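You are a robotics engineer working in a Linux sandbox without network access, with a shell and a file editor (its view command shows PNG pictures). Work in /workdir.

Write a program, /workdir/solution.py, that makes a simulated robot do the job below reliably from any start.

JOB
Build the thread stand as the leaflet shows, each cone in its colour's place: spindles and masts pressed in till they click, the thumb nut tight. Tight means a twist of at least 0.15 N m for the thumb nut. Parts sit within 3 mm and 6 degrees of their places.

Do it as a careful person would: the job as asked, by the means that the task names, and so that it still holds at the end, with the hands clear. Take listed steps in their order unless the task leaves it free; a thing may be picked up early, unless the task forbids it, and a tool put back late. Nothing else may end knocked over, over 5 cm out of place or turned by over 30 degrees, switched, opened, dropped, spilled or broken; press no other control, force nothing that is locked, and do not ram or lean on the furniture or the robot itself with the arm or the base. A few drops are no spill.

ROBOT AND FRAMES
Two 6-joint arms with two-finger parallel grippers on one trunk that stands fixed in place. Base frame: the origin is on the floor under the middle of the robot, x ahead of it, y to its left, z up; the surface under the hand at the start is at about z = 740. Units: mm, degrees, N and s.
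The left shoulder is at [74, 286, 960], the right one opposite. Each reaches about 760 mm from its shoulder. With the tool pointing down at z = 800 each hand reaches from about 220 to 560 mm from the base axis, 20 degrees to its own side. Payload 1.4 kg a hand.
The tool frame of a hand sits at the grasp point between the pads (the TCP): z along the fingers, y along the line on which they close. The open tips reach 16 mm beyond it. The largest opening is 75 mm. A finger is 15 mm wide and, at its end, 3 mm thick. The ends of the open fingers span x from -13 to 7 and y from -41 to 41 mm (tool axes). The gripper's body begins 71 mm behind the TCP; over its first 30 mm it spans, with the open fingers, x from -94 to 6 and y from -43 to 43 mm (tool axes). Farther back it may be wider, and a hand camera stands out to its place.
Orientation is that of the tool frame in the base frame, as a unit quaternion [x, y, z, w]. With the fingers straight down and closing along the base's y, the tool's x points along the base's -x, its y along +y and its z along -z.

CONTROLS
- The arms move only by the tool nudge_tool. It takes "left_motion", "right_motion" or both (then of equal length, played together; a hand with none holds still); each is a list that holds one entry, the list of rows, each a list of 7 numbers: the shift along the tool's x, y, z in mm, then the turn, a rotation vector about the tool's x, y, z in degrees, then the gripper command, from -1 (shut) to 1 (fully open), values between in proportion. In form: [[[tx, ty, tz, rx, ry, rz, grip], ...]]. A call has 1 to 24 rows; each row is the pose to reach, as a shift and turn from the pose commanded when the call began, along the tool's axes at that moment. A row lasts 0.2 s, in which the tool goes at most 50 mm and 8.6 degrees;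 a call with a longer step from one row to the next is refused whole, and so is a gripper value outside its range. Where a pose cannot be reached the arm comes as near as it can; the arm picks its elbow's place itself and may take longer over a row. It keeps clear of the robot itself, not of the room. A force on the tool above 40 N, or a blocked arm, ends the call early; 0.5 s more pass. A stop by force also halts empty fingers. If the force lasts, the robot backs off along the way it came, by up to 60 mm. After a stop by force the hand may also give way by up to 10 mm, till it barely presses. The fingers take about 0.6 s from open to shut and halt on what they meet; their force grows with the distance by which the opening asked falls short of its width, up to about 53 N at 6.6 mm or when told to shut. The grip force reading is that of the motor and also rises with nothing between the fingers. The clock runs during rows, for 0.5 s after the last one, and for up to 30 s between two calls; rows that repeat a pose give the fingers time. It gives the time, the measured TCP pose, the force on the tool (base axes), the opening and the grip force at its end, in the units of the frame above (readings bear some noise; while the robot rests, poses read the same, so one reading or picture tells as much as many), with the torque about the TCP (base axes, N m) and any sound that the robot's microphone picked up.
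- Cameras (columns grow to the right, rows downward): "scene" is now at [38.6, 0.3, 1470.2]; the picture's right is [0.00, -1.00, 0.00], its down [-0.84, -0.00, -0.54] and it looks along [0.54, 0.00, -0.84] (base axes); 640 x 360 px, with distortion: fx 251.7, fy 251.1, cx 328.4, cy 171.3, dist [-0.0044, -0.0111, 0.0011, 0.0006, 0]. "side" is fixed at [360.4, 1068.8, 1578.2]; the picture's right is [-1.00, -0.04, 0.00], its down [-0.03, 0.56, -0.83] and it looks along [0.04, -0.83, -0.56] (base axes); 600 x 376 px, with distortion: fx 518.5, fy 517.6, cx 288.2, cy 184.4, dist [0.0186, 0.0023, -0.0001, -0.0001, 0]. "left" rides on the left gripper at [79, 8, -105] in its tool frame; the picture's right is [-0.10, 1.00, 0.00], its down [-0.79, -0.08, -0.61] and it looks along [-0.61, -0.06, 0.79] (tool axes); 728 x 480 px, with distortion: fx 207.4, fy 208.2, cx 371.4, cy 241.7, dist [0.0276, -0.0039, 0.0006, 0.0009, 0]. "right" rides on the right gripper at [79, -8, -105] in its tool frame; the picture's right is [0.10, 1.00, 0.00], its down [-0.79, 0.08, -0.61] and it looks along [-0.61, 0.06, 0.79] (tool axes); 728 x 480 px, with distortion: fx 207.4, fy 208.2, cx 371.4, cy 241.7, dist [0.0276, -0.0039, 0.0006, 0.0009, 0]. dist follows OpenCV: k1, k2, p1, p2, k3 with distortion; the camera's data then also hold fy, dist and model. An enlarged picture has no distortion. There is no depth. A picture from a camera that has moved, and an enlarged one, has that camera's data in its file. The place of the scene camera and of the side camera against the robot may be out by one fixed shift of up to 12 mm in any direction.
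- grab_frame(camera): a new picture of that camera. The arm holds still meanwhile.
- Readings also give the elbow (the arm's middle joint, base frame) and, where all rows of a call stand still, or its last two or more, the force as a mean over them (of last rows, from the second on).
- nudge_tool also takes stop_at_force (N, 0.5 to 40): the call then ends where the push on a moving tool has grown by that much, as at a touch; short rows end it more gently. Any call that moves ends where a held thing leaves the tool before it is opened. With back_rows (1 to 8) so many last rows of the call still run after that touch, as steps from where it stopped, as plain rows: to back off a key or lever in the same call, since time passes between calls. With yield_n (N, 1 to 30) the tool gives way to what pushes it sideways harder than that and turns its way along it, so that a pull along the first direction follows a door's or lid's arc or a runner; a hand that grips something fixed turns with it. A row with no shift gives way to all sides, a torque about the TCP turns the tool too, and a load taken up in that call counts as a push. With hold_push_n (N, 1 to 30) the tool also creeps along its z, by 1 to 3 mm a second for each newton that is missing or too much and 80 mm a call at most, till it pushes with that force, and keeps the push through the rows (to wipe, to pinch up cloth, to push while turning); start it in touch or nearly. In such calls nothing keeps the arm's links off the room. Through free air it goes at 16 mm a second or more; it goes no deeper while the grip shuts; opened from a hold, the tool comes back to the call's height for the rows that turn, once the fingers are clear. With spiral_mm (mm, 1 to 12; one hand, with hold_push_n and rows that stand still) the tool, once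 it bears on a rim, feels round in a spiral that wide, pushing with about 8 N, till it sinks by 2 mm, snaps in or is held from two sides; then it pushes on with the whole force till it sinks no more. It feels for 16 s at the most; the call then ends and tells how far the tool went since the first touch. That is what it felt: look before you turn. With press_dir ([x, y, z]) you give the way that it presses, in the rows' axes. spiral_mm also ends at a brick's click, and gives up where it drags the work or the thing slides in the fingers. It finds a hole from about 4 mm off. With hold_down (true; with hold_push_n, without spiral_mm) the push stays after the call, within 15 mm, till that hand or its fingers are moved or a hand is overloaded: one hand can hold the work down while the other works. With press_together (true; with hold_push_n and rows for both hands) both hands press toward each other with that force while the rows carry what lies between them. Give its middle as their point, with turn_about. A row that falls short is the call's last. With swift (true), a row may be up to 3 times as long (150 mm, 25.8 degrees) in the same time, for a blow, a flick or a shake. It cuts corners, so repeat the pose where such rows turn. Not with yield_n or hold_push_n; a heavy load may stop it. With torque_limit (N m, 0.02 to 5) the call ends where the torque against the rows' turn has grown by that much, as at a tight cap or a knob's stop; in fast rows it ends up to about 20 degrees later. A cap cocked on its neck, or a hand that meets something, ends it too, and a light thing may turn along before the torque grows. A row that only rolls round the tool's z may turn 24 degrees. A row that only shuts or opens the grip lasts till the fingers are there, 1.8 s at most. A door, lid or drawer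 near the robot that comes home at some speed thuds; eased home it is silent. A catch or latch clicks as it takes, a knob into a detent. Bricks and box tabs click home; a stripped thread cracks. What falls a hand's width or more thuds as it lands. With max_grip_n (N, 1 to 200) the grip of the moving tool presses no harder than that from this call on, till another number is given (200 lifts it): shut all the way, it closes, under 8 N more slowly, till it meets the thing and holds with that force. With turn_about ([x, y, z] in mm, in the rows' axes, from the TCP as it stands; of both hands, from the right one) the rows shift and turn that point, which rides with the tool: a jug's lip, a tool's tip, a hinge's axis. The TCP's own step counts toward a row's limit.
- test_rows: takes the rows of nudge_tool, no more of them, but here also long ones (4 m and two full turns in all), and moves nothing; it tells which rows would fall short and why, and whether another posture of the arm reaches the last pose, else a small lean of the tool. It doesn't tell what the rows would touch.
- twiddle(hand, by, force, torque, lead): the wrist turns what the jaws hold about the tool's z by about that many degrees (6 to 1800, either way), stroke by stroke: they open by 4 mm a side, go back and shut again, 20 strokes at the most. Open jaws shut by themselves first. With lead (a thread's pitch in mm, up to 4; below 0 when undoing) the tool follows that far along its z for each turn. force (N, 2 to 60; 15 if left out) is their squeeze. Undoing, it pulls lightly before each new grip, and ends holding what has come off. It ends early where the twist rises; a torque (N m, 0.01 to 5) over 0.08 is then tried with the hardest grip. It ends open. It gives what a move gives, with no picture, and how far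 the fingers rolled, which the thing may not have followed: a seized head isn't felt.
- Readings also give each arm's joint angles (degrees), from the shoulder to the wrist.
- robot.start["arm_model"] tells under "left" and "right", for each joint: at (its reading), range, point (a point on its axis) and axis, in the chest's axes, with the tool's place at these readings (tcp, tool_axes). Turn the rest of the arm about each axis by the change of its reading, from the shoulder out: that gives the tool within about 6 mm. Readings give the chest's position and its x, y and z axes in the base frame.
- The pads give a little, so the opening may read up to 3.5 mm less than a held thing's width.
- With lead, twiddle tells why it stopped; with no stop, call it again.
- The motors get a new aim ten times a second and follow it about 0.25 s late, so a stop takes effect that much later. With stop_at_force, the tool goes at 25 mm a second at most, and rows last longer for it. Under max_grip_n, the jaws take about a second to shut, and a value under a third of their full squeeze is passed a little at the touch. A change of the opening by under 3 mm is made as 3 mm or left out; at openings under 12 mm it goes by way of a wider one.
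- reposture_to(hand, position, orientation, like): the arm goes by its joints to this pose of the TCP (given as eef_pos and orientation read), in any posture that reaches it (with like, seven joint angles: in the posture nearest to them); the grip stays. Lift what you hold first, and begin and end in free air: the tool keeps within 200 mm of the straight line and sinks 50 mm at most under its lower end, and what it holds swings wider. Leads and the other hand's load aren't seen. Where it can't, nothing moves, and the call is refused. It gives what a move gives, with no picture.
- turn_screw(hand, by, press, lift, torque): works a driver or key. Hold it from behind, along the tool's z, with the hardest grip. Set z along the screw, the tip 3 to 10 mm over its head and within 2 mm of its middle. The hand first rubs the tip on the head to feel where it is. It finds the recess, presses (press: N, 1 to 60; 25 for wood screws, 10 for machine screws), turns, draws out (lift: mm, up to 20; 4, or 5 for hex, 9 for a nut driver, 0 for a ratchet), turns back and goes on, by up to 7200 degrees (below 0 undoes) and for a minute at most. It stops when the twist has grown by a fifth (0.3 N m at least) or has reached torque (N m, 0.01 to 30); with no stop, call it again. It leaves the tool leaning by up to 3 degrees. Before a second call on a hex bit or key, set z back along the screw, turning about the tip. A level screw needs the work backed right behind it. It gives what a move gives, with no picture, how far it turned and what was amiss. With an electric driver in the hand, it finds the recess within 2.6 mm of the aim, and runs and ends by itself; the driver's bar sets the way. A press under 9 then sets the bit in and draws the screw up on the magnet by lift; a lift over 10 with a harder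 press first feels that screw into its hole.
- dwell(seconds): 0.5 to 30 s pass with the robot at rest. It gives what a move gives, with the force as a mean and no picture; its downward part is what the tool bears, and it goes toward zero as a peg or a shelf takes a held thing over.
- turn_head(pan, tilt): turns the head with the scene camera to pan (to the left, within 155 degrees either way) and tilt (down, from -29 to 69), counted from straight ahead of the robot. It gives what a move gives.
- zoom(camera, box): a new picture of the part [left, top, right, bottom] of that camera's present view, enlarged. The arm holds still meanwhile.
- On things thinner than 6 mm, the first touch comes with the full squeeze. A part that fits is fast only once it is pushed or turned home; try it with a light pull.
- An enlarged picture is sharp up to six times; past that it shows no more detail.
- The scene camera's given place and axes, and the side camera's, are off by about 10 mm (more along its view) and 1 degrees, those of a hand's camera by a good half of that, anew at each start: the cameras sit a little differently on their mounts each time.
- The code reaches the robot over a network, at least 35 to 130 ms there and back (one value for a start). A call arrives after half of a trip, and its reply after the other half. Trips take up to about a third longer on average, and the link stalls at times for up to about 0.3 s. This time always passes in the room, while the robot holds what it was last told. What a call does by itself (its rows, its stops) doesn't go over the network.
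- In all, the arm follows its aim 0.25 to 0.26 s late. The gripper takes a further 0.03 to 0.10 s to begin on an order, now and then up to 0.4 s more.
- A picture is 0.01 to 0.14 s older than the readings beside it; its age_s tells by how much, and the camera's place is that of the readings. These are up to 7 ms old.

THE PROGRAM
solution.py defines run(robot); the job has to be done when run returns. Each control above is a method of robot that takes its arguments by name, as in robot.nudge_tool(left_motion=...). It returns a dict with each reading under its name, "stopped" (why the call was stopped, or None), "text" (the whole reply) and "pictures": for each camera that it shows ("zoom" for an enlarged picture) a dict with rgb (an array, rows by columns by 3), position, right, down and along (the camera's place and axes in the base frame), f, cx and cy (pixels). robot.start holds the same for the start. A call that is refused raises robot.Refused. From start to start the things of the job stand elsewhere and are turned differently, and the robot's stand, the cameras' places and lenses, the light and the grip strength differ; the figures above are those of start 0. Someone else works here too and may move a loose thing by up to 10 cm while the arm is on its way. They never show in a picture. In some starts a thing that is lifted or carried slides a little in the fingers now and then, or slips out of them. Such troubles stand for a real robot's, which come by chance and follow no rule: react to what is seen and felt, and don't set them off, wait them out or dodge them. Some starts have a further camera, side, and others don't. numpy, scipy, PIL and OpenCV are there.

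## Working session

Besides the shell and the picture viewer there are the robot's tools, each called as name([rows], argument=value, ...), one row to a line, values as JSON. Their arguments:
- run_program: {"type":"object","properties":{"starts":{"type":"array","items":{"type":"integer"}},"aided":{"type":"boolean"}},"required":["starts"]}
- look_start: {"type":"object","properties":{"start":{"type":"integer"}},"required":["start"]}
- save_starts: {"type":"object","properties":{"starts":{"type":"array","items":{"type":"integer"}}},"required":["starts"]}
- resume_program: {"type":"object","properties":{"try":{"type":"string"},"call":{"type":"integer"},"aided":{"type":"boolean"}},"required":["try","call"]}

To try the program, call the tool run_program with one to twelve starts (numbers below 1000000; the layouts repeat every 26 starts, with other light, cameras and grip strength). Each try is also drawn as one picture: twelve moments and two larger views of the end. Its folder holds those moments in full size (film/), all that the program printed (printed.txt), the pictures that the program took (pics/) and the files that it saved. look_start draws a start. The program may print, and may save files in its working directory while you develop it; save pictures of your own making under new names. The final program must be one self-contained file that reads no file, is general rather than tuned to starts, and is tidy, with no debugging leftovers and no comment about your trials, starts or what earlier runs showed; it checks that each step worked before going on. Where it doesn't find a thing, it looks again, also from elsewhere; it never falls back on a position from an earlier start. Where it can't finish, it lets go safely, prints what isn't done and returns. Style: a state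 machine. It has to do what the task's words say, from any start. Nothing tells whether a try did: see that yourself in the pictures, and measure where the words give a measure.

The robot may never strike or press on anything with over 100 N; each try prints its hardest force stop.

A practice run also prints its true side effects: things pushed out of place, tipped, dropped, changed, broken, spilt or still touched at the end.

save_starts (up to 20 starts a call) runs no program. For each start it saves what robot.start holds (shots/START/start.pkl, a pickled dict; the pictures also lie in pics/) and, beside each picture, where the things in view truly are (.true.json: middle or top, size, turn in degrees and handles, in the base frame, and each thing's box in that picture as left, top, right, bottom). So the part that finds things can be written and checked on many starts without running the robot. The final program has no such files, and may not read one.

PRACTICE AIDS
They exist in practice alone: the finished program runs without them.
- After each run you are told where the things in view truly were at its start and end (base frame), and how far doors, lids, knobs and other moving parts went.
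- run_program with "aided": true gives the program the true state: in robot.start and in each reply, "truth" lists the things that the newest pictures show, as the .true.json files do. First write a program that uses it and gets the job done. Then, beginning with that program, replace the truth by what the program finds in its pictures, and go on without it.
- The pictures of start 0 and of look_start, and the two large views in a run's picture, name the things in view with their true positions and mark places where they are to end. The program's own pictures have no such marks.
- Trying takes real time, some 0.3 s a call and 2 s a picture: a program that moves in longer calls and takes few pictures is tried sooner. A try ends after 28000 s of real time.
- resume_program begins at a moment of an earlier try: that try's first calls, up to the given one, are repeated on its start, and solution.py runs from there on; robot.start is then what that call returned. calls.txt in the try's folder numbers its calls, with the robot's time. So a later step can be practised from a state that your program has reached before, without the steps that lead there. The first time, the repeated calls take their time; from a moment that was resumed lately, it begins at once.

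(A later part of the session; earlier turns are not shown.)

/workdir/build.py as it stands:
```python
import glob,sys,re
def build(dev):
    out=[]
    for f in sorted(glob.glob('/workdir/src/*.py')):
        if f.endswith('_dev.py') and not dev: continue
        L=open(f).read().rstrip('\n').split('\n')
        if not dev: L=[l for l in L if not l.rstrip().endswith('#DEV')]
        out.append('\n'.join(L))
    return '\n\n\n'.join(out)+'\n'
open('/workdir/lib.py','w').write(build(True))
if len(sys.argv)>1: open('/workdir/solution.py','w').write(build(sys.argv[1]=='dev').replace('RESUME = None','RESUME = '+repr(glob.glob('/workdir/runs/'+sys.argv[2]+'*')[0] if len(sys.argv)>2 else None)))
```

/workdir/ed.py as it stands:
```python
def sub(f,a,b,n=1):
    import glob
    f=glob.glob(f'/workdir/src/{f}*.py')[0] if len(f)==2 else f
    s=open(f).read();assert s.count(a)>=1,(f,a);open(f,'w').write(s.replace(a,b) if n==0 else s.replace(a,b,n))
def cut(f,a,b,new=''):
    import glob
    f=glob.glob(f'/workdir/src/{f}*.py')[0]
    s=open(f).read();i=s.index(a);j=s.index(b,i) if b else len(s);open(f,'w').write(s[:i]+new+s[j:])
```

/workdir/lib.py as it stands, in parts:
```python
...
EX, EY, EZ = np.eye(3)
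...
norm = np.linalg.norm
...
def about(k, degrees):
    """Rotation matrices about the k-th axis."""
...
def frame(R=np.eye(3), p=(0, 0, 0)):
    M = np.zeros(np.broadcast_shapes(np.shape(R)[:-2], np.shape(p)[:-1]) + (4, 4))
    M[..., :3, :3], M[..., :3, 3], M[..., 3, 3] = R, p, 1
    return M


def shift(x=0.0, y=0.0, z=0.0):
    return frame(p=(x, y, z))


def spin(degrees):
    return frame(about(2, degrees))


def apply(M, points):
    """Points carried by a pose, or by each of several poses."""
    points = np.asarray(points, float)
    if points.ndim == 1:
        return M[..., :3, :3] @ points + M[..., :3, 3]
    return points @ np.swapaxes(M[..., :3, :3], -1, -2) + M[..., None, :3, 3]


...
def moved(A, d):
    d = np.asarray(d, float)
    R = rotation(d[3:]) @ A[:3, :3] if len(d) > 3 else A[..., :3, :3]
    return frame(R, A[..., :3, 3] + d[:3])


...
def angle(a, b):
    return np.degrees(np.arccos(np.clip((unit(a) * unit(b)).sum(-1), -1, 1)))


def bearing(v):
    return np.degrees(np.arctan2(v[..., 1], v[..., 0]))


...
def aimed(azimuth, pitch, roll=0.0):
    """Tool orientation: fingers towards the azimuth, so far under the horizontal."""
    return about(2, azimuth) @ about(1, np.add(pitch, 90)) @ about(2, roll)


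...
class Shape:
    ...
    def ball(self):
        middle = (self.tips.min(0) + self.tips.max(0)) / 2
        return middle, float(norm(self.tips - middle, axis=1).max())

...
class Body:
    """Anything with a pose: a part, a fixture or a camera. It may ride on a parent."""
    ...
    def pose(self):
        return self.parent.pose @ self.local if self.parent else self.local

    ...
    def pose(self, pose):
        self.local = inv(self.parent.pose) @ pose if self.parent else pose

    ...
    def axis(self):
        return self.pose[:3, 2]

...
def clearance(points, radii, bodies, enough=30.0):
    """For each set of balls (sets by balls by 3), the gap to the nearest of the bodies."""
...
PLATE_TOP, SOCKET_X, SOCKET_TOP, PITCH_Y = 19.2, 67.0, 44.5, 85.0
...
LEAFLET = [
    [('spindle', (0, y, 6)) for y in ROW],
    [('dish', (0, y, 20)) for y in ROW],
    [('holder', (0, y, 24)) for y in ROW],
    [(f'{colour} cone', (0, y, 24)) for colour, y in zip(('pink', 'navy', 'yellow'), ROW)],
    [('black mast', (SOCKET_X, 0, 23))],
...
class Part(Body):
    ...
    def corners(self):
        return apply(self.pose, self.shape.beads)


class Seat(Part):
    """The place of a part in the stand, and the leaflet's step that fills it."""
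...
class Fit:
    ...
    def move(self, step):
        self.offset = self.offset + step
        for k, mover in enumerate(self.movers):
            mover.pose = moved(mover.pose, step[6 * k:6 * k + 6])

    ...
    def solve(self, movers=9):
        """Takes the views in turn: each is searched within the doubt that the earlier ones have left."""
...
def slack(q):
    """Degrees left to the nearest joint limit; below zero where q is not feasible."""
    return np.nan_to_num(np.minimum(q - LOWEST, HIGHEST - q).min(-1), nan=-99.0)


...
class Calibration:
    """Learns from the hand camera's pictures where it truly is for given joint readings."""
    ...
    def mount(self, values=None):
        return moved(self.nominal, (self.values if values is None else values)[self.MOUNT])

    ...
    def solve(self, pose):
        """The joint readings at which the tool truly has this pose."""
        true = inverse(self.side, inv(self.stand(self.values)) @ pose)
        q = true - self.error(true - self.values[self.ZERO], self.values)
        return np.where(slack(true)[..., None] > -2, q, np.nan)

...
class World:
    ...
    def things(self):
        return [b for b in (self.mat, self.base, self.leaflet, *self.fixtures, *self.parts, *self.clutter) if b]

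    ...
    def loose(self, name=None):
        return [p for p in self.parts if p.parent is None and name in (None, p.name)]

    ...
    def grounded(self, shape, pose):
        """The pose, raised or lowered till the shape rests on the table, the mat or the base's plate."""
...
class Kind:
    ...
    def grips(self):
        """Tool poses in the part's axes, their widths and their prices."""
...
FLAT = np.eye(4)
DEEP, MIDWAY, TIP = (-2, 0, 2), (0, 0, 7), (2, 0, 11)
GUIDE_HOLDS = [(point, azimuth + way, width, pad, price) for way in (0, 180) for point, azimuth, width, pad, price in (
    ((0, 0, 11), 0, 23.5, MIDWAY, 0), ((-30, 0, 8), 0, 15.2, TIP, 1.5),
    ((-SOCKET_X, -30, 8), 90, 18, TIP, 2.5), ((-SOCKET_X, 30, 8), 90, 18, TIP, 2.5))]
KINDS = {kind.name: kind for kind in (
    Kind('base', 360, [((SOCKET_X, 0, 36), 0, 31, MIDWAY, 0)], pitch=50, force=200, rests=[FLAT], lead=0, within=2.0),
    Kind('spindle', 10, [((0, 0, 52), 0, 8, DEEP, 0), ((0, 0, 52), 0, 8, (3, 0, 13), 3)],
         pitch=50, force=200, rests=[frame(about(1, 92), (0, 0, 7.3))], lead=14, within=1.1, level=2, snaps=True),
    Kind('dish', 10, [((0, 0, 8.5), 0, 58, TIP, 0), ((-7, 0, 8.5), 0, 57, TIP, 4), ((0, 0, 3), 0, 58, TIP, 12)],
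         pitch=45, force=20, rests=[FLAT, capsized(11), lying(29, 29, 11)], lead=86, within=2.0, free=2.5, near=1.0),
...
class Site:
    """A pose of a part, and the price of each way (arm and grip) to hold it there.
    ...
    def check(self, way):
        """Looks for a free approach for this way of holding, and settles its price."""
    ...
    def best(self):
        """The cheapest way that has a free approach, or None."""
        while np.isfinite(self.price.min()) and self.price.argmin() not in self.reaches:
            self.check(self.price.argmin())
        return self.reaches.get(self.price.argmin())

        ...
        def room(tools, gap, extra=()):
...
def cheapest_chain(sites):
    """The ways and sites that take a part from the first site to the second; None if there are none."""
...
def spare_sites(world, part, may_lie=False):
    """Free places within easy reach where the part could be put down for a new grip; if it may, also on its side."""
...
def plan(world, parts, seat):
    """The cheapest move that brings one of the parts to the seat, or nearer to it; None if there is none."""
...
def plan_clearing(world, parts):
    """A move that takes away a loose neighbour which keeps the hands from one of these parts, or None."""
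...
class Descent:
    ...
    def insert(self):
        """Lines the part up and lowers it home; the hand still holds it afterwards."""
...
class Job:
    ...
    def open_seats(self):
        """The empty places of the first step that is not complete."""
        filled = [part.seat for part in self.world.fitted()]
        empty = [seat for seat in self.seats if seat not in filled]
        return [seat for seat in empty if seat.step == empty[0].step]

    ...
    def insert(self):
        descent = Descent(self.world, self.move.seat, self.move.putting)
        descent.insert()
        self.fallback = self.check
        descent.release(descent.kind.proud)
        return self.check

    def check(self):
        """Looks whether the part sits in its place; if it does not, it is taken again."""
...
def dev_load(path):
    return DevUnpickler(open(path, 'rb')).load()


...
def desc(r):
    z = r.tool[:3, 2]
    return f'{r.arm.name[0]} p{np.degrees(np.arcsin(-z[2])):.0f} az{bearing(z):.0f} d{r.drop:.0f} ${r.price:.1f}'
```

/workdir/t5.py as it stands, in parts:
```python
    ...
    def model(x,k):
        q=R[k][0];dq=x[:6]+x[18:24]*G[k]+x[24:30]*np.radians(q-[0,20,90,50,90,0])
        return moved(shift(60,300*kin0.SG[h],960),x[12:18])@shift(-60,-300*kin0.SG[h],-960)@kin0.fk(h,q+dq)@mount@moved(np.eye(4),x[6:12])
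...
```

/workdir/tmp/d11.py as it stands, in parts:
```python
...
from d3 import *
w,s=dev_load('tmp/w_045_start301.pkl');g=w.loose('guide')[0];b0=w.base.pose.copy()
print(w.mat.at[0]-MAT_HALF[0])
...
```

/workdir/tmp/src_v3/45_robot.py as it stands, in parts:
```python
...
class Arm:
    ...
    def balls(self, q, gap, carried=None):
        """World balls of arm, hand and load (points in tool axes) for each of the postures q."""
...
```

View /workdir/tmp/v.png

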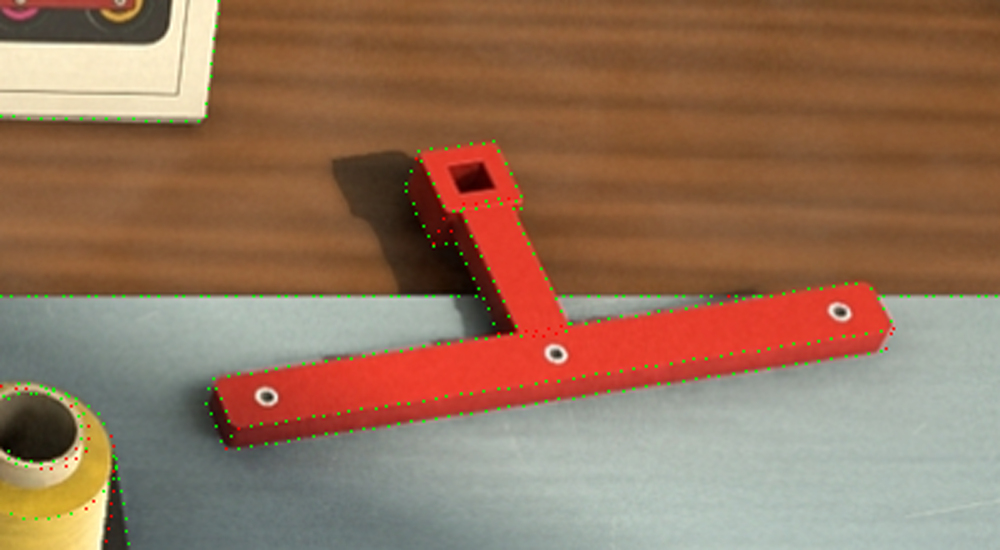

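```bash
cd /workdir && cat > tmp/d12.py <<'EOF'
import sys;sys.path.insert(0,'/workdir');sys.path.insert(0,'/workdir/tmp')
from d3 import *
w,s=dev_load('tmp/w_045_start301.pkl');g=w.loose('guide')[0];b0=w.base.pose.copy();arm=w.arms[1]
P=np.arange(25,60,1.)
def tools(pose,hold):
    point,az,width,pad,_=hold;R=aimed(az,P);return pose@frame(R,np.subtract(point,R@np.array(pad,float)))
for dx in (-50,-30,-15,0,10,20,30):
    w.base.pose=moved(b0,(dx,0,0));out=[]
    for h in GUIDE_HOLDS[:4]:
        T=tools(s.pose,h);q=arm.model.solve(np.stack([T,moved(T,EZ*47)]));ok=slack(q).min(0)>0
        out.append((P[ok].max() if ok.any() else None))
    k=np.flatnonzero(slack(arm.model.solve(moved(tools(s.pose,GUIDE_HOLDS[0]),EZ*47)))>0).max()
    print(dx,round(norm((s.at-arm.root)[:2])),out,arm.model.solve(moved(tools(s.pose,GUIDE_HOLDS[0])[k],EZ*47)))
for h in GUIDE_HOLDS[:4]+[((0,0,12),0,23.5,TIP,0)]:
    out=[]
    for pos in ((480,-200,749),(600,-500,749),(500,-560,740)):
        T=tools(shift(*pos)@spin(-h[1]),h);q=arm.model.solve(T);c=clearance(*arm.balls(q,40),[w.room[0],w.mat]);out.append(P[c>.4].min())
    print(h,out)
print(arm.model.mount()[:3,3])
EOF
python3 tmp/d12.py | sed 's/np.float64//g'; grep -n "def balls" -B12 -A16 src/45_robot.py
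```

```text
-50 551 [(47.0), (52.0), (40.0), (41.0)] [ 31.47  45.44  29.74  66.97 110.88  21.07]
-30 569 [(44.0), (49.0), (33.0), (35.0)] [ 30.7   47.57  27.66  63.71 111.55  19.37]
-15 582 [(42.0), (47.0), (28.0), (30.0)] [ 30.1   50.69  23.06  63.   111.87  18.15]
0 596 [(39.0), (44.0), None, (25.0)] [ 29.65  49.54  27.42  56.61 112.58  16.66]
10 605 [(37.0), (43.0), None, None] [ 29.34  49.23  29.51  52.7  113.01  15.65]
20 614 [(36.0), (41.0), None, None] [ 28.91  52.91  23.24  54.12 112.98  14.95]
30 623 [(34.0), (39.0), None, None] [ 28.61  52.52  25.6   49.99 113.34  13.93]
((0, 0, 11), 0, 23.5, (0, 0, 7), 0) [(37.0), (37.0), (40.0)]
((-30, 0, 8), 0, 15.2, (2, 0, 11), 1.5) [(36.0), (36.0), (40.0)]
151-        """The arm's links as bodies."""
152-        points = self.model.joints(self.q)
153-        cube = np.array(list(itertools.product((-38, 38), repeat=3)))
154-        return [Body('limb', np.eye(4), shape=Shape().solid(np.vstack([a + cube, b + cube])))
155-                for a, b in zip(points[[1, 2, 3, 4]], points[[2, 3, 5, 5]])]
156-
157-    def hand_balls(self, gap):
158-        """Balls (centre and radius, tool axes) that fill the hand at this opening."""
159-        finger = FINGER_BALLS + (0, gap / 2, 0, 0)
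160-        lens = np.r_[apply(self.model.mount(), (0, 0, -8)), 19]
161-        return np.vstack([finger, finger * (1, -1, 1, 1), PALM_BALLS, lens])
162-
163:    def balls(self, q, gap, carried=None):
164-        """World balls of arm, hand and load (points in tool axes) for each of the postures q."""
165-        hand = self.hand_balls(gap)
166-        if carried is not None:
167-            hand = np.vstack([hand, np.c_[carried, np.zeros(len(carried))]])
168-        joints = self.model.joints(q)
169-        limbs = [joints[:, a] + (joints[:, b] - joints[:, a]) * t for a, b, t, _ in LIMB_BALLS]
170-        centres = np.concatenate([apply(self.model.tool(q), hand[:, :3]), np.stack(limbs, 1)], 1)
171-        return centres, np.r_[hand[:, 3], [radius for *_, radius in LIMB_BALLS]]
172-
173-    def divided(self, orders):
174-        """The joint orders, with more between them wherever a step is too long for a row."""
175-        tools = forward(self.side, orders)
176-        steps = change(tools[:-1], tools[1:])
177-        parts = np.maximum(norm(steps[:, :3], axis=1) / 42, norm(steps[:, 3:], axis=1) / 7.8).astype(int) + 1
178-        finer = [np.linspace(a, b, n + 1)[1:] for a, b, n in zip(orders, orders[1:], parts)]
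179-        return self.divided(np.vstack([orders[:1], *finer])) if parts.max() > 1 else ordersTraceback (most recent call last):
  File "/workdir/tmp/d12.py", line 17, in <module>
    T=tools(shift(*pos)@spin(-h[1]),h);q=arm.model.solve(T);c=clearance(*arm.balls(q,40),[w.room[0],w.mat]);out.append(P[c>.4].min())
                                                                                                                       ~~~~~~~~~~~^^
    return umr_minimum(a, axis, None, out, keepdims, initial, where)
ValueError: zero-size array to reduction operation minimum which has no identity
```

```bash
cd /workdir && python3 - <<'EOF'
from ed import sub
sub('55','''pitch = self.pitch + np.arange(-180, 180, 7.5)''','''pitch = self.pitch + np.r_[-180:180:7.5, -10, -5, -2.5]''')
sub('55','''         pitch=45, force=40, rests=[FLAT, frame(about(1, 184), (0, 0, 15.8))], lead=37, within=1.0, near=2, proud=1),''',
'''         pitch=45, force=40, rests=[FLAT, frame(about(1, 184), (0, 0, 15.8)), frame(about(1, -90), (0, 0, 76))],
         lead=37, within=1.0, near=2, proud=1),''')
sub('55','''    for spare in (False, True):
        for source, target in ends:
            if source.best() and not any(spare and move.price < 21 for move in moves):
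                chain = cheapest_chain([source, target] + (spare_sites(world, source.part) if spare else []))
''','''    for draws, good_enough in ((0, 0), (1, 21), (2, np.inf), (4, np.inf)):
        for source, target in ends:
            if source.best() and not any(move.price < good_enough for move in moves):
                spares = [site for _ in range(draws) for site in spare_sites(world, source.part)]
                chain = cheapest_chain([source, target, *spares])
''')
sub('55','''def plan_clearing(world, parts):
    """A move that takes away a loose neighbour which keeps the hands from one of these parts, or None."""
    for part in parts:
''','''def plan_clearing(world, parts, seats):
    """A move that takes away a loose neighbour which keeps one of the parts from these seats, or None."""
    for part in parts:
''')
sub('55','''            if not Site(without, part, part.pose, part.sunk).best():
''','''            if not any(plan(without, [part], seat) for seat in seats):
''')
sub('70','plan_clearing(self.world, parts)','plan_clearing(self.world, parts, self.open_seats())')
sub('60','EASY_REACH + 16','EASY_REACH + 8')
EOF
python3 build.py; cat > tmp/d13.py <<'EOF'
import sys;sys.path.insert(0,'/workdir');sys.path.insert(0,'/workdir/tmp')
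from d3 import *
orig=lib.cheapest_chain
def cc(sites):
    c=orig(sites)
    if c and len(c)>4: print('   ',[(round(angle(s.pose[:3,2],EZ)),s.pose[:2,3].round().tolist(),desc(r)) for s,r in c],len(sites))
    return c
lib.cheapest_chain=cc
w,s=dev_load('tmp/w_045_start304.pkl');g=w.loose('guide')[0]
for _ in range(3):
    t=time.time();m=plan(w,[g],s);print(m and m.price,time.time()-t)
lib.cheapest_chain=orig
w,s=dev_load('tmp/w_045_start301.pkl');g=w.loose('guide')[0];b0=w.base.pose.copy()
seats=[Seat(k,n,p,w.base) for k,st in enumerate(LEAFLET) for n,p in st]
for dz in (0,3,6):
  for a in w.arms: a.model.values[Calibration.MOUNT][0]+=3 if dz else 0
  for dx in (0,10,20):
    w.base.pose=moved(b0,(dx,0,0));out=[]
    for seat in seats[-3:]:
        t=time.time();m=plan(w,w.loose(seat.name),seat);out.append(m and (round(m.price),desc(m.putting)[:6],round(time.time()-t)))
    print(w.arms[1].model.mount()[:3,3],dx,out)
EOF
timeout 400 python3 tmp/d13.py
```

```text
None 2.6492879390716553
None 2.5094826221466064
None 2.487730026245117
[  84.61  -10.58 -108.02] 0 [(36, 'r p45 ', 1), (11, 'r p40 ', 1), (10, 'r p37 ', 1)]
[  84.61  -10.58 -108.02] 10 [(37, 'r p40 ', 1), (11, 'r p37 ', 1), (10, 'r p37 ', 1)]
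[  84.61  -10.58 -108.02] 20 [(37, 'r p45 ', 1), (11, 'r p37 ', 1), (11, 'r p37 ', 1)]
[  87.61  -10.58 -108.02] 0 [(36, 'r p45 ', 1), (11, 'r p40 ', 1), (10, 'r p40 ', 1)]
[  87.61  -10.58 -108.02] 10 [(35, 'r p52 ', 1), (11, 'r p37 ', 1), (10, 'r p37 ', 1)]
[  87.61  -10.58 -108.02] 20 [(38, 'r p42 ', 1), (11, 'r p37 ', 1), (11, 'r p37 ', 1)]
[  90.61  -10.58 -108.02] 0 [(37, 'r p45 ', 1), (11, 'r p40 ', 1), (10, 'r p40 ', 1)]
[  90.61  -10.58 -108.02] 10 [(39, 'r p52 ', 1), (11, 'r p37 ', 1), (11, 'r p40 ', 1)]
[  90.61  -10.58 -108.02] 20 [(27, 'r p60 ', 0), (11, 'r p37 ', 1), (20, 'r p45 ', 3)]
```

```bash
cd /workdir && cat > tmp/d14.py <<'EOF'
import sys;sys.path.insert(0,'/workdir');sys.path.insert(0,'/workdir/tmp')
from d3 import *
from collections import Counter
w,s=dev_load('tmp/w_045_start304.pkl');g=w.loose('guide')[0];K=KINDS['guide'];G=K.grips[0];n=len(G)
def name(k):
    T=G[k];z=T[:3,2];c=T[:3,3]+z*9;hold='sock' if c[0]>-15 else 'stem' if c[0]>-48 else 'bar'
    return f'{hold} z({z[0]:.2f},{z[1]:.1f},{z[2]:.2f}) cam{"+" if T[2,0]>0 else "-"}'
d=np.random.default_rng(0);F={}
for r,rest in enumerate(K.rests):
    cnt=Counter()
    for _ in range(120):
        pose=shift(d.uniform(350,480),d.uniform(60,280),749)@spin(d.uniform(0,360))@shift(*(-apply(rest,g.shape.ball[0])*(1,1,0)))@rest
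        w2=copy.copy(w);w2.parts=[];w2.base=Body('base',shift(3000,0,0))
        S=Site(w2,g,pose)
        for way in np.flatnonzero(np.isfinite(S.price)):
            S.check(way)
            if S.reaches[way]: cnt[way%n]+=1
    F[r]=cnt;print(r,len(cnt))
for a,b in((1,2),(2,0)):
    print(a,b,[(name(k),F[a][k],F[b][k]) for k in F[a] if k in F[b]])
print(sorted((name(k),v) for k,v in F[2].items() if 'sock' in name(k)))
print(sorted((name(k),v) for k,v in F[1].items() if 'sock' in name(k)))
EOF
timeout 400 python3 tmp/d14.py
```

```text
0 100
1 6
2 81
1 2 []
2 0 [('sock z(-0.79,0.0,-0.61) cam-', 60, 27), ('sock z(-0.71,0.0,-0.71) cam-', 55, 76), ('sock z(-0.77,0.0,-0.64) cam-', 58, 76), ('sock z(-0.74,0.0,-0.68) cam-', 56, 77), ('stem z(-0.79,0.0,-0.61) cam-', 67, 25), ('stem z(-0.71,0.0,-0.71) cam-', 56, 85), ('stem z(-0.61,0.0,-0.79) cam-', 52, 87), ('stem z(-0.77,0.0,-0.64) cam-', 64, 83), ('stem z(-0.74,0.0,-0.68) cam-', 59, 84), ('sock z(-0.26,0.0,-0.97) cam+', 40, 97), ('sock z(-0.38,0.0,-0.92) cam+', 74, 87), ('sock z(-0.50,0.0,-0.87) cam+', 82, 72), ('sock z(-0.61,0.0,-0.79) cam+', 89, 56), ('stem z(-0.50,0.0,-0.87) cam+', 84, 79), ('sock z(-0.61,0.0,-0.79) cam-', 49, 82), ('sock z(-0.50,0.0,-0.87) cam-', 40, 85), ('sock z(-0.38,0.0,-0.92) cam-', 31, 85), ('stem z(-0.38,0.0,-0.92) cam+', 10, 90), ('stem z(-0.50,0.0,-0.87) cam-', 2, 86)]
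[('sock z(-0.26,0.0,-0.97) cam+', 40), ('sock z(-0.26,0.0,0.97) cam-', 51), ('sock z(-0.38,0.0,-0.92) cam+', 74), ('sock z(-0.38,0.0,-0.92) cam-', 31), ('sock z(-0.38,0.0,0.92) cam+', 39), ('sock z(-0.38,0.0,0.92) cam-', 89), ('sock z(-0.50,0.0,-0.87) cam+', 82), ('sock z(-0.50,0.0,-0.87) cam-', 40), ('sock z(-0.50,0.0,0.87) cam+', 44), ('sock z(-0.50,0.0,0.87) cam-', 101), ('sock z(-0.61,0.0,-0.79) cam+', 89), ('sock z(-0.61,0.0,-0.79) cam-', 49), ('sock z(-0.61,0.0,0.79) cam+', 52), ('sock z(-0.61,0.0,0.79) cam-', 101), ('sock z(-0.71,0.0,-0.71) cam+', 94), ('sock z(-0.71,0.0,-0.71) cam-', 55), ('sock z(-0.71,0.0,0.71) cam+', 59), ('sock z(-0.71,0.0,0.71) cam-', 109), ('sock z(-0.74,0.0,-0.68) cam-', 56), ('sock z(-0.77,0.0,-0.64) cam-', 58), ('sock z(-0.79,0.0,-0.61) cam+', 93), ('sock z(-0.79,0.0,-0.61) cam-', 60), ('sock z(-0.79,0.0,0.61) cam+', 62), ('sock z(-0.79,0.0,0.61) cam-', 105), ('sock z(-0.82,0.0,-0.57) cam-', 65), ('sock z(-0.87,0.0,-0.50) cam+', 88), ('sock z(-0.87,0.0,-0.50) cam-', 71), ('sock z(-0.87,0.0,0.50) cam+', 67), ('sock z(-0.87,0.0,0.50) cam-', 98), ('sock z(-0.92,0.0,-0.38) cam+', 83), ('sock z(-0.92,0.0,-0.38) cam-', 80), ('sock z(-0.92,0.0,0.38) cam+', 77), ('sock z(-0.92,0.0,0.38) cam-', 96), ('sock z(-0.97,0.0,-0.26) cam+', 86), ('sock z(-0.97,0.0,-0.26) cam-', 89), ('sock z(-0.97,0.0,0.26) cam+', 85), ('sock z(-0.97,0.0,0.26) cam-', 95), ('sock z(-0.99,0.0,-0.13) cam+', 86), ('sock z(-0.99,0.0,-0.13) cam-', 95), ('sock z(-0.99,0.0,0.13) cam+', 87), ('sock z(-0.99,0.0,0.13) cam-', 92), ('sock z(-1.00,0.0,-0.00) cam+', 87), ('sock z(-1.00,0.0,0.00) cam-', 94)]
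[]
```

```bash
cd /workdir && python3 - <<'EOF'
from ed import sub
sub('55','''GUIDE_HOLDS = [(point, azimuth + way, width, pad, price) for way in (0, 180) for point, azimuth, width, pad, price in (
    ((0, 0, 11), 0, 23.5, MIDWAY, 0), ((-30, 0, 8), 0, 15.2, TIP, 1.5),
    ((-SOCKET_X, -30, 8), 90, 18, TIP, 2.5), ((-SOCKET_X, 30, 8), 90, 18, TIP, 2.5))]
''','''GUIDE_HOLDS = [(point, azimuth + way, width, pad, price) for way in (0, 180) for point, azimuth, width, pad, price in (
    ((0, 0, 11), 0, 23.5, MIDWAY, 0), ((0, 0, 4.5), 0, 23.5, MIDWAY, 6), ((-30, 0, 8), 0, 15.2, TIP, 1.5),
    ((-SOCKET_X, -30, 8), 90, 18, TIP, 2.5), ((-SOCKET_X, 30, 8), 90, 18, TIP, 2.5),
    ((-SOCKET_X, -30, 3), 90, 18, TIP, 8), ((-SOCKET_X, 30, 3), 90, 18, TIP, 8))]
''')
sub('55','''    may_lie = may_lie or part.axis[2] < 0.9 or kind.snaps
    for rest in [rest for rest in kind.rests if rest is FLAT or (may_lie and abs(rest[2, 2]) < 0.5)]:
''','''    least_upright = min(0 if may_lie or kind.snaps else 1, part.axis[2] + 0.1) // 1 - 0.5
    for rest in [rest for rest in kind.rests if rest[2, 2] > least_upright]:
''')
sub('55','''    least_upright = min(0 if may_lie or kind.snaps else 1, part.axis[2] + 0.1) // 1 - 0.5
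    for rest in [rest for rest in kind.rests if rest[2, 2] > least_upright]:
''','''    steepest = 180 if part.axis[2] < -0.9 else 120 if may_lie or kind.snaps or part.axis[2] < 0.9 else 30
    for rest in [rest for rest in kind.rests if angle(rest[:3, 2], EZ) <= steepest]:
''')
sub('55','''steepest = 180 if''','''steepest = np.inf if''')
sub('55','''angle(rest[:3, 2], EZ) <= steepest''','''angle(rest[:3, 2], EZ) < steepest''')
EOF
python3 build.py; cat > tmp/d13.py <<'EOF'
import sys;sys.path.insert(0,'/workdir');sys.path.insert(0,'/workdir/tmp')
from d3 import *
orig=lib.cheapest_chain
def cc(sites):
    c=orig(sites)
    if c and len(c)>4 and V: print('   ',[(round(angle(s.pose[:3,2],EZ)),s.pose[:2,3].round().tolist(),desc(r)) for s,r in c],len(sites))
    return c
lib.cheapest_chain=cc;V=True
w,s=dev_load('tmp/w_045_start304.pkl');g=w.loose('guide')[0]
for _ in range(2):
    t=time.time();m=plan(w,[g],s);print(m and m.price,time.time()-t)
V=False;d=np.random.default_rng(1)
for _ in range(14):
    while True:
        g.pose=w.grounded(g.shape,shift(d.uniform(380,720),d.uniform(-500,300),749)@spin(d.uniform(0,360))@KINDS['guide'].rests[1])
        if clearance(g.corners[None],0.,[b for b in w.things() if b not in(g,w.mat)])[0]>2: break
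    t=time.time();m=plan(w,[g],s);print(g.at,round(bearing(g.pose[:3,0])),m and (round(m.price),len(m.onward)),bool(Site(w,g,g.pose).best()),round(time.time()-t))
EOF
timeout 400 python3 tmp/d13.py
```

```text
    [(180, [665.0, -298.0], 'r p45 az10 d0 $6.2'), (176, [457.0, 201.0], 'r p41 az70 d0 $6.3'), (176, [457.0, 201.0], 'l p56 az-110 d0 $6.8'), (90, [420.0, 279.0], 'l p38 az-65 d0 $7.4'), (90, [420.0, 279.0], 'l p53 az115 d0 $1.6'), (0, [500.0, 322.0], 'l p38 az-34 d0 $1.3'), (0, [500.0, 322.0], 'l p42 az56 d0 $2.8'), (0, [553.0, -50.0], 'l p42 az-90 d0 $2.8')] 212
67.23337207119087 18.29370355606079
    [(180, [665.0, -298.0], 'r p60 az10 d0 $6.3'), (176, [513.0, -437.0], 'r p56 az-67 d0 $6.6'), (176, [513.0, -437.0], 'r p79 az113 d0 $6.6'), (90, [418.0, 172.0], 'r p15 az50 d0 $6.3'), (90, [418.0, 172.0], 'l p53 az-130 d0 $1.6'), (0, [481.0, 243.0], 'l p38 az-67 d0 $1.8'), (0, [481.0, 243.0], 'l p42 az23 d0 $2.5'), (0, [553.0, -50.0], 'l p42 az-90 d0 $2.8')] 207
66.49506899188206 14.279614925384521
[554.02 260.37 765.58] -128 (42, 1) True 5
[ 702.54 -250.53  764.08] -28 (70, 2) True 7
[ 661.42 -172.64  783.28] 18 (65, 2) True 20
[389.37 102.81 765.58] 14 (48, 1) True 4
[492.11 130.74 765.58] -71 (63, 2) True 26
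[ 534.19 -392.77  765.58] -35 (63, 2) True 10
[ 474.14 -371.48  765.58] 169 (44, 1) True 4
[ 555.46 -407.31  765.58] 44 (62, 2) True 12
[393.46 -77.13 765.58] -15 (63, 2) True 29
[ 581.6  -291.92  765.58] 122 (49, 1) True 4
[ 647.61 -346.71  764.08] 109 (44, 1) True 4
[ 445.05 -434.76  765.58] 128 (42, 1) True 3
[672.84 201.23 764.08] -10 (67, 2) True 35
[ 473.18 -494.33  756.58] 52 (45, 1) True 6
```

```bash
cd /workdir; ls; cat build.py; wc -l src/*; cat src/95_dev.py
```

```text
__pycache__
build.py
bundle.py
data.py
dg.sh
dims.py
ed.py
exp.py
geo.py
kin0.py
lib.py
mont.py
off.py
offl.py
ov.py
pics
plot.py
refit.py
replay.py
runs
say.txt
seg.sh
shots
solution.py
src
start0
survey0021.jpg
t1.py
t10.py
t11.py
t12.py
t13.py
t14.py
t15.py
t16.py
t17.py
t2.py
t3.py
t4.py
t5.py
t6.py
t7.py
t8.py
t9.py
tmp
tplan.py
truth.py
tsurvey.py
import glob,sys,re
def build(dev):
    out=[]
    for f in sorted(glob.glob('/workdir/src/*.py')):
        if f.endswith('_dev.py') and not dev: continue
        L=open(f).read().rstrip('\n').split('\n')
        if not dev: L=[l for l in L if not l.rstrip().endswith('#DEV')]
        out.append('\n'.join(L))
    return '\n\n\n'.join(out)+'\n'
open('/workdir/lib.py','w').write(build(True))
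if len(sys.argv)>1: open('/workdir/solution.py','w').write(build(sys.argv[1]=='dev').replace('RESUME = None','RESUME = '+repr(glob.glob('/workdir/runs/'+sys.argv[2]+'*')[0] if len(sys.argv)>2 else None)))
    23 src/00_head.py
   109 src/10_math.py
   191 src/20_shape.py
   156 src/25_parts.py
   239 src/30_vision.py
   138 src/40_kinematics.py
   300 src/45_robot.py
   225 src/50_world.py
   269 src/55_plan.py
   328 src/57_survey.py
    80 src/58_search.py
   354 src/60_steps.py
   131 src/65_nut.py
   225 src/70_machine.py
   161 src/95_dev.py
  2929 total
import os, pickle, sys, time
np.set_printoptions(precision=2, suppress=True, linewidth=200)
RESUME = None
CAPSIZE = False
STOP = 0
DEV = dict(n=0, calls=0, pics=0, t0=time.time(), log=[], truth=None, draw=True)


def say(*a):
    with open('say.txt', 'a') as f:
        print(f'[{DEV["calls"]}]', *a, file=f)


def dev_call(link, control, arguments, reply):
    DEV['calls'] += 1
    DEV['pics'] += len(reply.get('pictures', {}))
    if reply.get('truth'):
        DEV['truth'] = reply['truth']
    known = ('time', 'left_', 'right_', 'chest', 'head', 'right joints', 'left joints', 'picture', 'truth')
    extra = [l for l in reply['text'].split('\n') if l and not l.startswith(known)]
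    if extra and control not in ('zoom', 'grab_frame'):
        say('TEXT', control, ' | '.join(extra)[:400])
    DEV['log'].append((control, arguments, {k: v for k, v in reply.items() if k not in ('pictures', 'truth')}, [a.order.copy() for a in link.arms]))


def dev_fit(tag, fit):
    if sys._getframe(2).f_code.co_name == 'prove':
        return
    DEV['n'] += 1
    traces = fit.traces(4)
    s, n = fit.support()
    say(f'fit{DEV["n"]} {tag} sup {s:.2f}/{n}', ' '.join(f'{m.kind}{fit.outcome(m)[0].round(1).tolist()}' for m in fit.movers if tag != 'locate' or m.kind in ('lens', 'base', 'guide')).replace(', ', ' '), *[f'{fit.support(v)[0]:.2f}' for v in fit.scenery and dict.fromkeys(v for v, _ in fit.pairs) if len(fit.scenery) > 1])
    if not DEV['draw'] or sys._getframe(2).f_code.co_name in ('prove', 'shows', 'find_base'):
        return
    os.makedirs('ov', exist_ok=True)
    for k, view in enumerate(dict.fromkeys(v for v, _ in fit.pairs)):
        im = view.rgb[:, :, ::-1].copy()
        for t in traces:
            if t.view is view:
                for uv, s in zip(t.uv, t.support()):
                    u, v = np.rint(uv).astype(int)
                    im[v:v + 2, u:u + 1] = (0, 255, 0) if s > .4 else (0, 0, 255)
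        if view.size[0] == 728:
            im = im[::-1, ::-1].copy()
        cv2.imwrite(f'ov/{DEV["n"]:03d}_{k}_{tag.replace(" ", "")}.jpg', im, [1, 90])


class DevPickler(pickle.Pickler):
    def persistent_id(self, o):
        if o is DEV.get('robot') or type(o).__name__ == 'Feed': return 'robot'
        if isinstance(o, Shape):
            return next((('shape', k) for k, v in SHAPES.items() if v is o), None)
        if isinstance(o, np.ndarray) and o.dtype == np.uint8 and o.size > 10000: return 'picture'
        if isinstance(o, type) and o.__module__ == __name__: return ('class', o.__name__)


class DevUnpickler(pickle.Unpickler):
    def persistent_load(self, p):
        return DEV.get('robot') if p == 'robot' else None if p == 'picture' else SHAPES[p[1]] if p[0] == 'shape' else globals()[p[1]]


Arm.missed = []


def dev_load(path):
    return DevUnpickler(open(path, 'rb')).load()


def dev_state(job, state):
    name = state.__name__
    if len(job.world.fitted()) >= getattr(job, 'done', 99): raise SystemExit
    say('STATE', name, 'tries', job.tries, 't', job.world.link.reading['time'])
    if name in ('choose', 'recover', 'screw', 'carry', 'insert', 'survey', 'check'):
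        os.makedirs('ck', exist_ok=True)
        trouble, job.trouble = job.trouble, None
        DevPickler(open(f'ck/{DEV["calls"]}_{name}.pkl', 'wb')).dump((job, name, DEV['calls'], DEV['n'], getattr(trouble, 'part', None)))
        job.trouble = trouble


def dev_sight(world, part, arms, doubts):
    if DEV['draw']:
        os.makedirs('sights', exist_ok=True)
        DevPickler(open(f'sights/{DEV["calls"]}.pkl', 'wb')).dump((world, part, arms, doubts))


def dev_truth(part):
    T = [t for t in DEV['truth'] or [] if part.kind.split()[-1] in t['name'] and (part.kind != 'cone' or 'thread' in t['name']) and (part.kind[-4:] != 'mast' or part.kind == t['name'])]
    t = min(T, key=lambda t: norm(t['centre'] - part.middle), default=None)
    return t and f"T{t['centre']} y{t['yaw']} t{t['tilt']}"


def dev_trouble(trouble):
    say('TROUBLE', repr(trouble))
    if not isinstance(trouble, Setback):
        import traceback
        say(traceback.format_exc())


def dev_run(robot):
    DEV['robot'] = robot
    try:
        if RESUME:
            job, name, DEV['calls'], DEV['n'], part = dev_load(RESUME)
            job.trouble = Lost(part) if part else None
            if CAPSIZE: dev_capsize(job)
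            if STOP: job.done = len(job.world.fitted()) + STOP
        else:
            job, name = Job(robot), 'orient'
        job.run(getattr(job, name))
    except SystemExit:
        pass
    finally:
        dev_end()
    return True


def dev_capsize(job):
    world = job.world
    part = job.wanted()[0]
    kind = KINDS[part.kind]
    cap = next(r for r in kind.rests if r[2, 2] < -0.9)
    for _ in range(2):
        kind.snaps = True
        sites = spare_sites(world, part)
        kind.snaps = False
        goals = [Site(world, part, s.pose @ cap) for s in sites if s.pose[2, 2] > 0.9]
        goal = next(g for g in goals if g.best())
        chain = cheapest_chain([Site(world, part, part.pose), goal] + [s for s in sites if s.pose[2, 2] < 0.5])
        job.move = Move(part, chain, None)
        try:
            job.take(); job.stage()
        except Setback as e:
            say('CAPSIZE trouble', e)
            break
        say('CAPSIZE', part.at, angle(part.axis, EZ), dev_truth(part))
    world.parts.remove(part)
    job.surveyed = False


def dev_survey(world, view):
    im = view.rgb[:, :, ::-1].copy()
    for b in world.things():
        if b.kind == 'clutter':
            cv2.polylines(im, [cv2.convexHull(np.int32(view.project(b.shape.tips)[0]))], True, (255, 0, 255), 2)
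            continue
        t = Trace(view, b, world.scenery(view.eye), 3)
        for uv, s in zip(t.uv, t.support()):
            u, v = np.rint(uv).astype(int)
            im[v:v + 2, u:u + 2] = (0, 255, 0) if s > .4 else (0, 0, 255)
    cv2.imwrite(f'survey{DEV["calls"]:04d}.jpg', im, [1, 88])
    say('SURVEY', 'base', world.base.at, 'missing', [n for n in SEARCH_ORDER if world.missing(n)], 'clutter', len(world.clutter))


def dev_end():
    pickle.dump(DEV['log'], open('log.pkl', 'wb'))
    say('END pics', DEV['pics'], 'real', round(time.time() - DEV['t0']), 'cpu', round(time.process_time()))


def desc(r):
    z = r.tool[:3, 2]
    return f'{r.arm.name[0]} p{np.degrees(np.arcsin(-z[2])):.0f} az{bearing(z):.0f} d{r.drop:.0f} ${r.price:.1f}'
```

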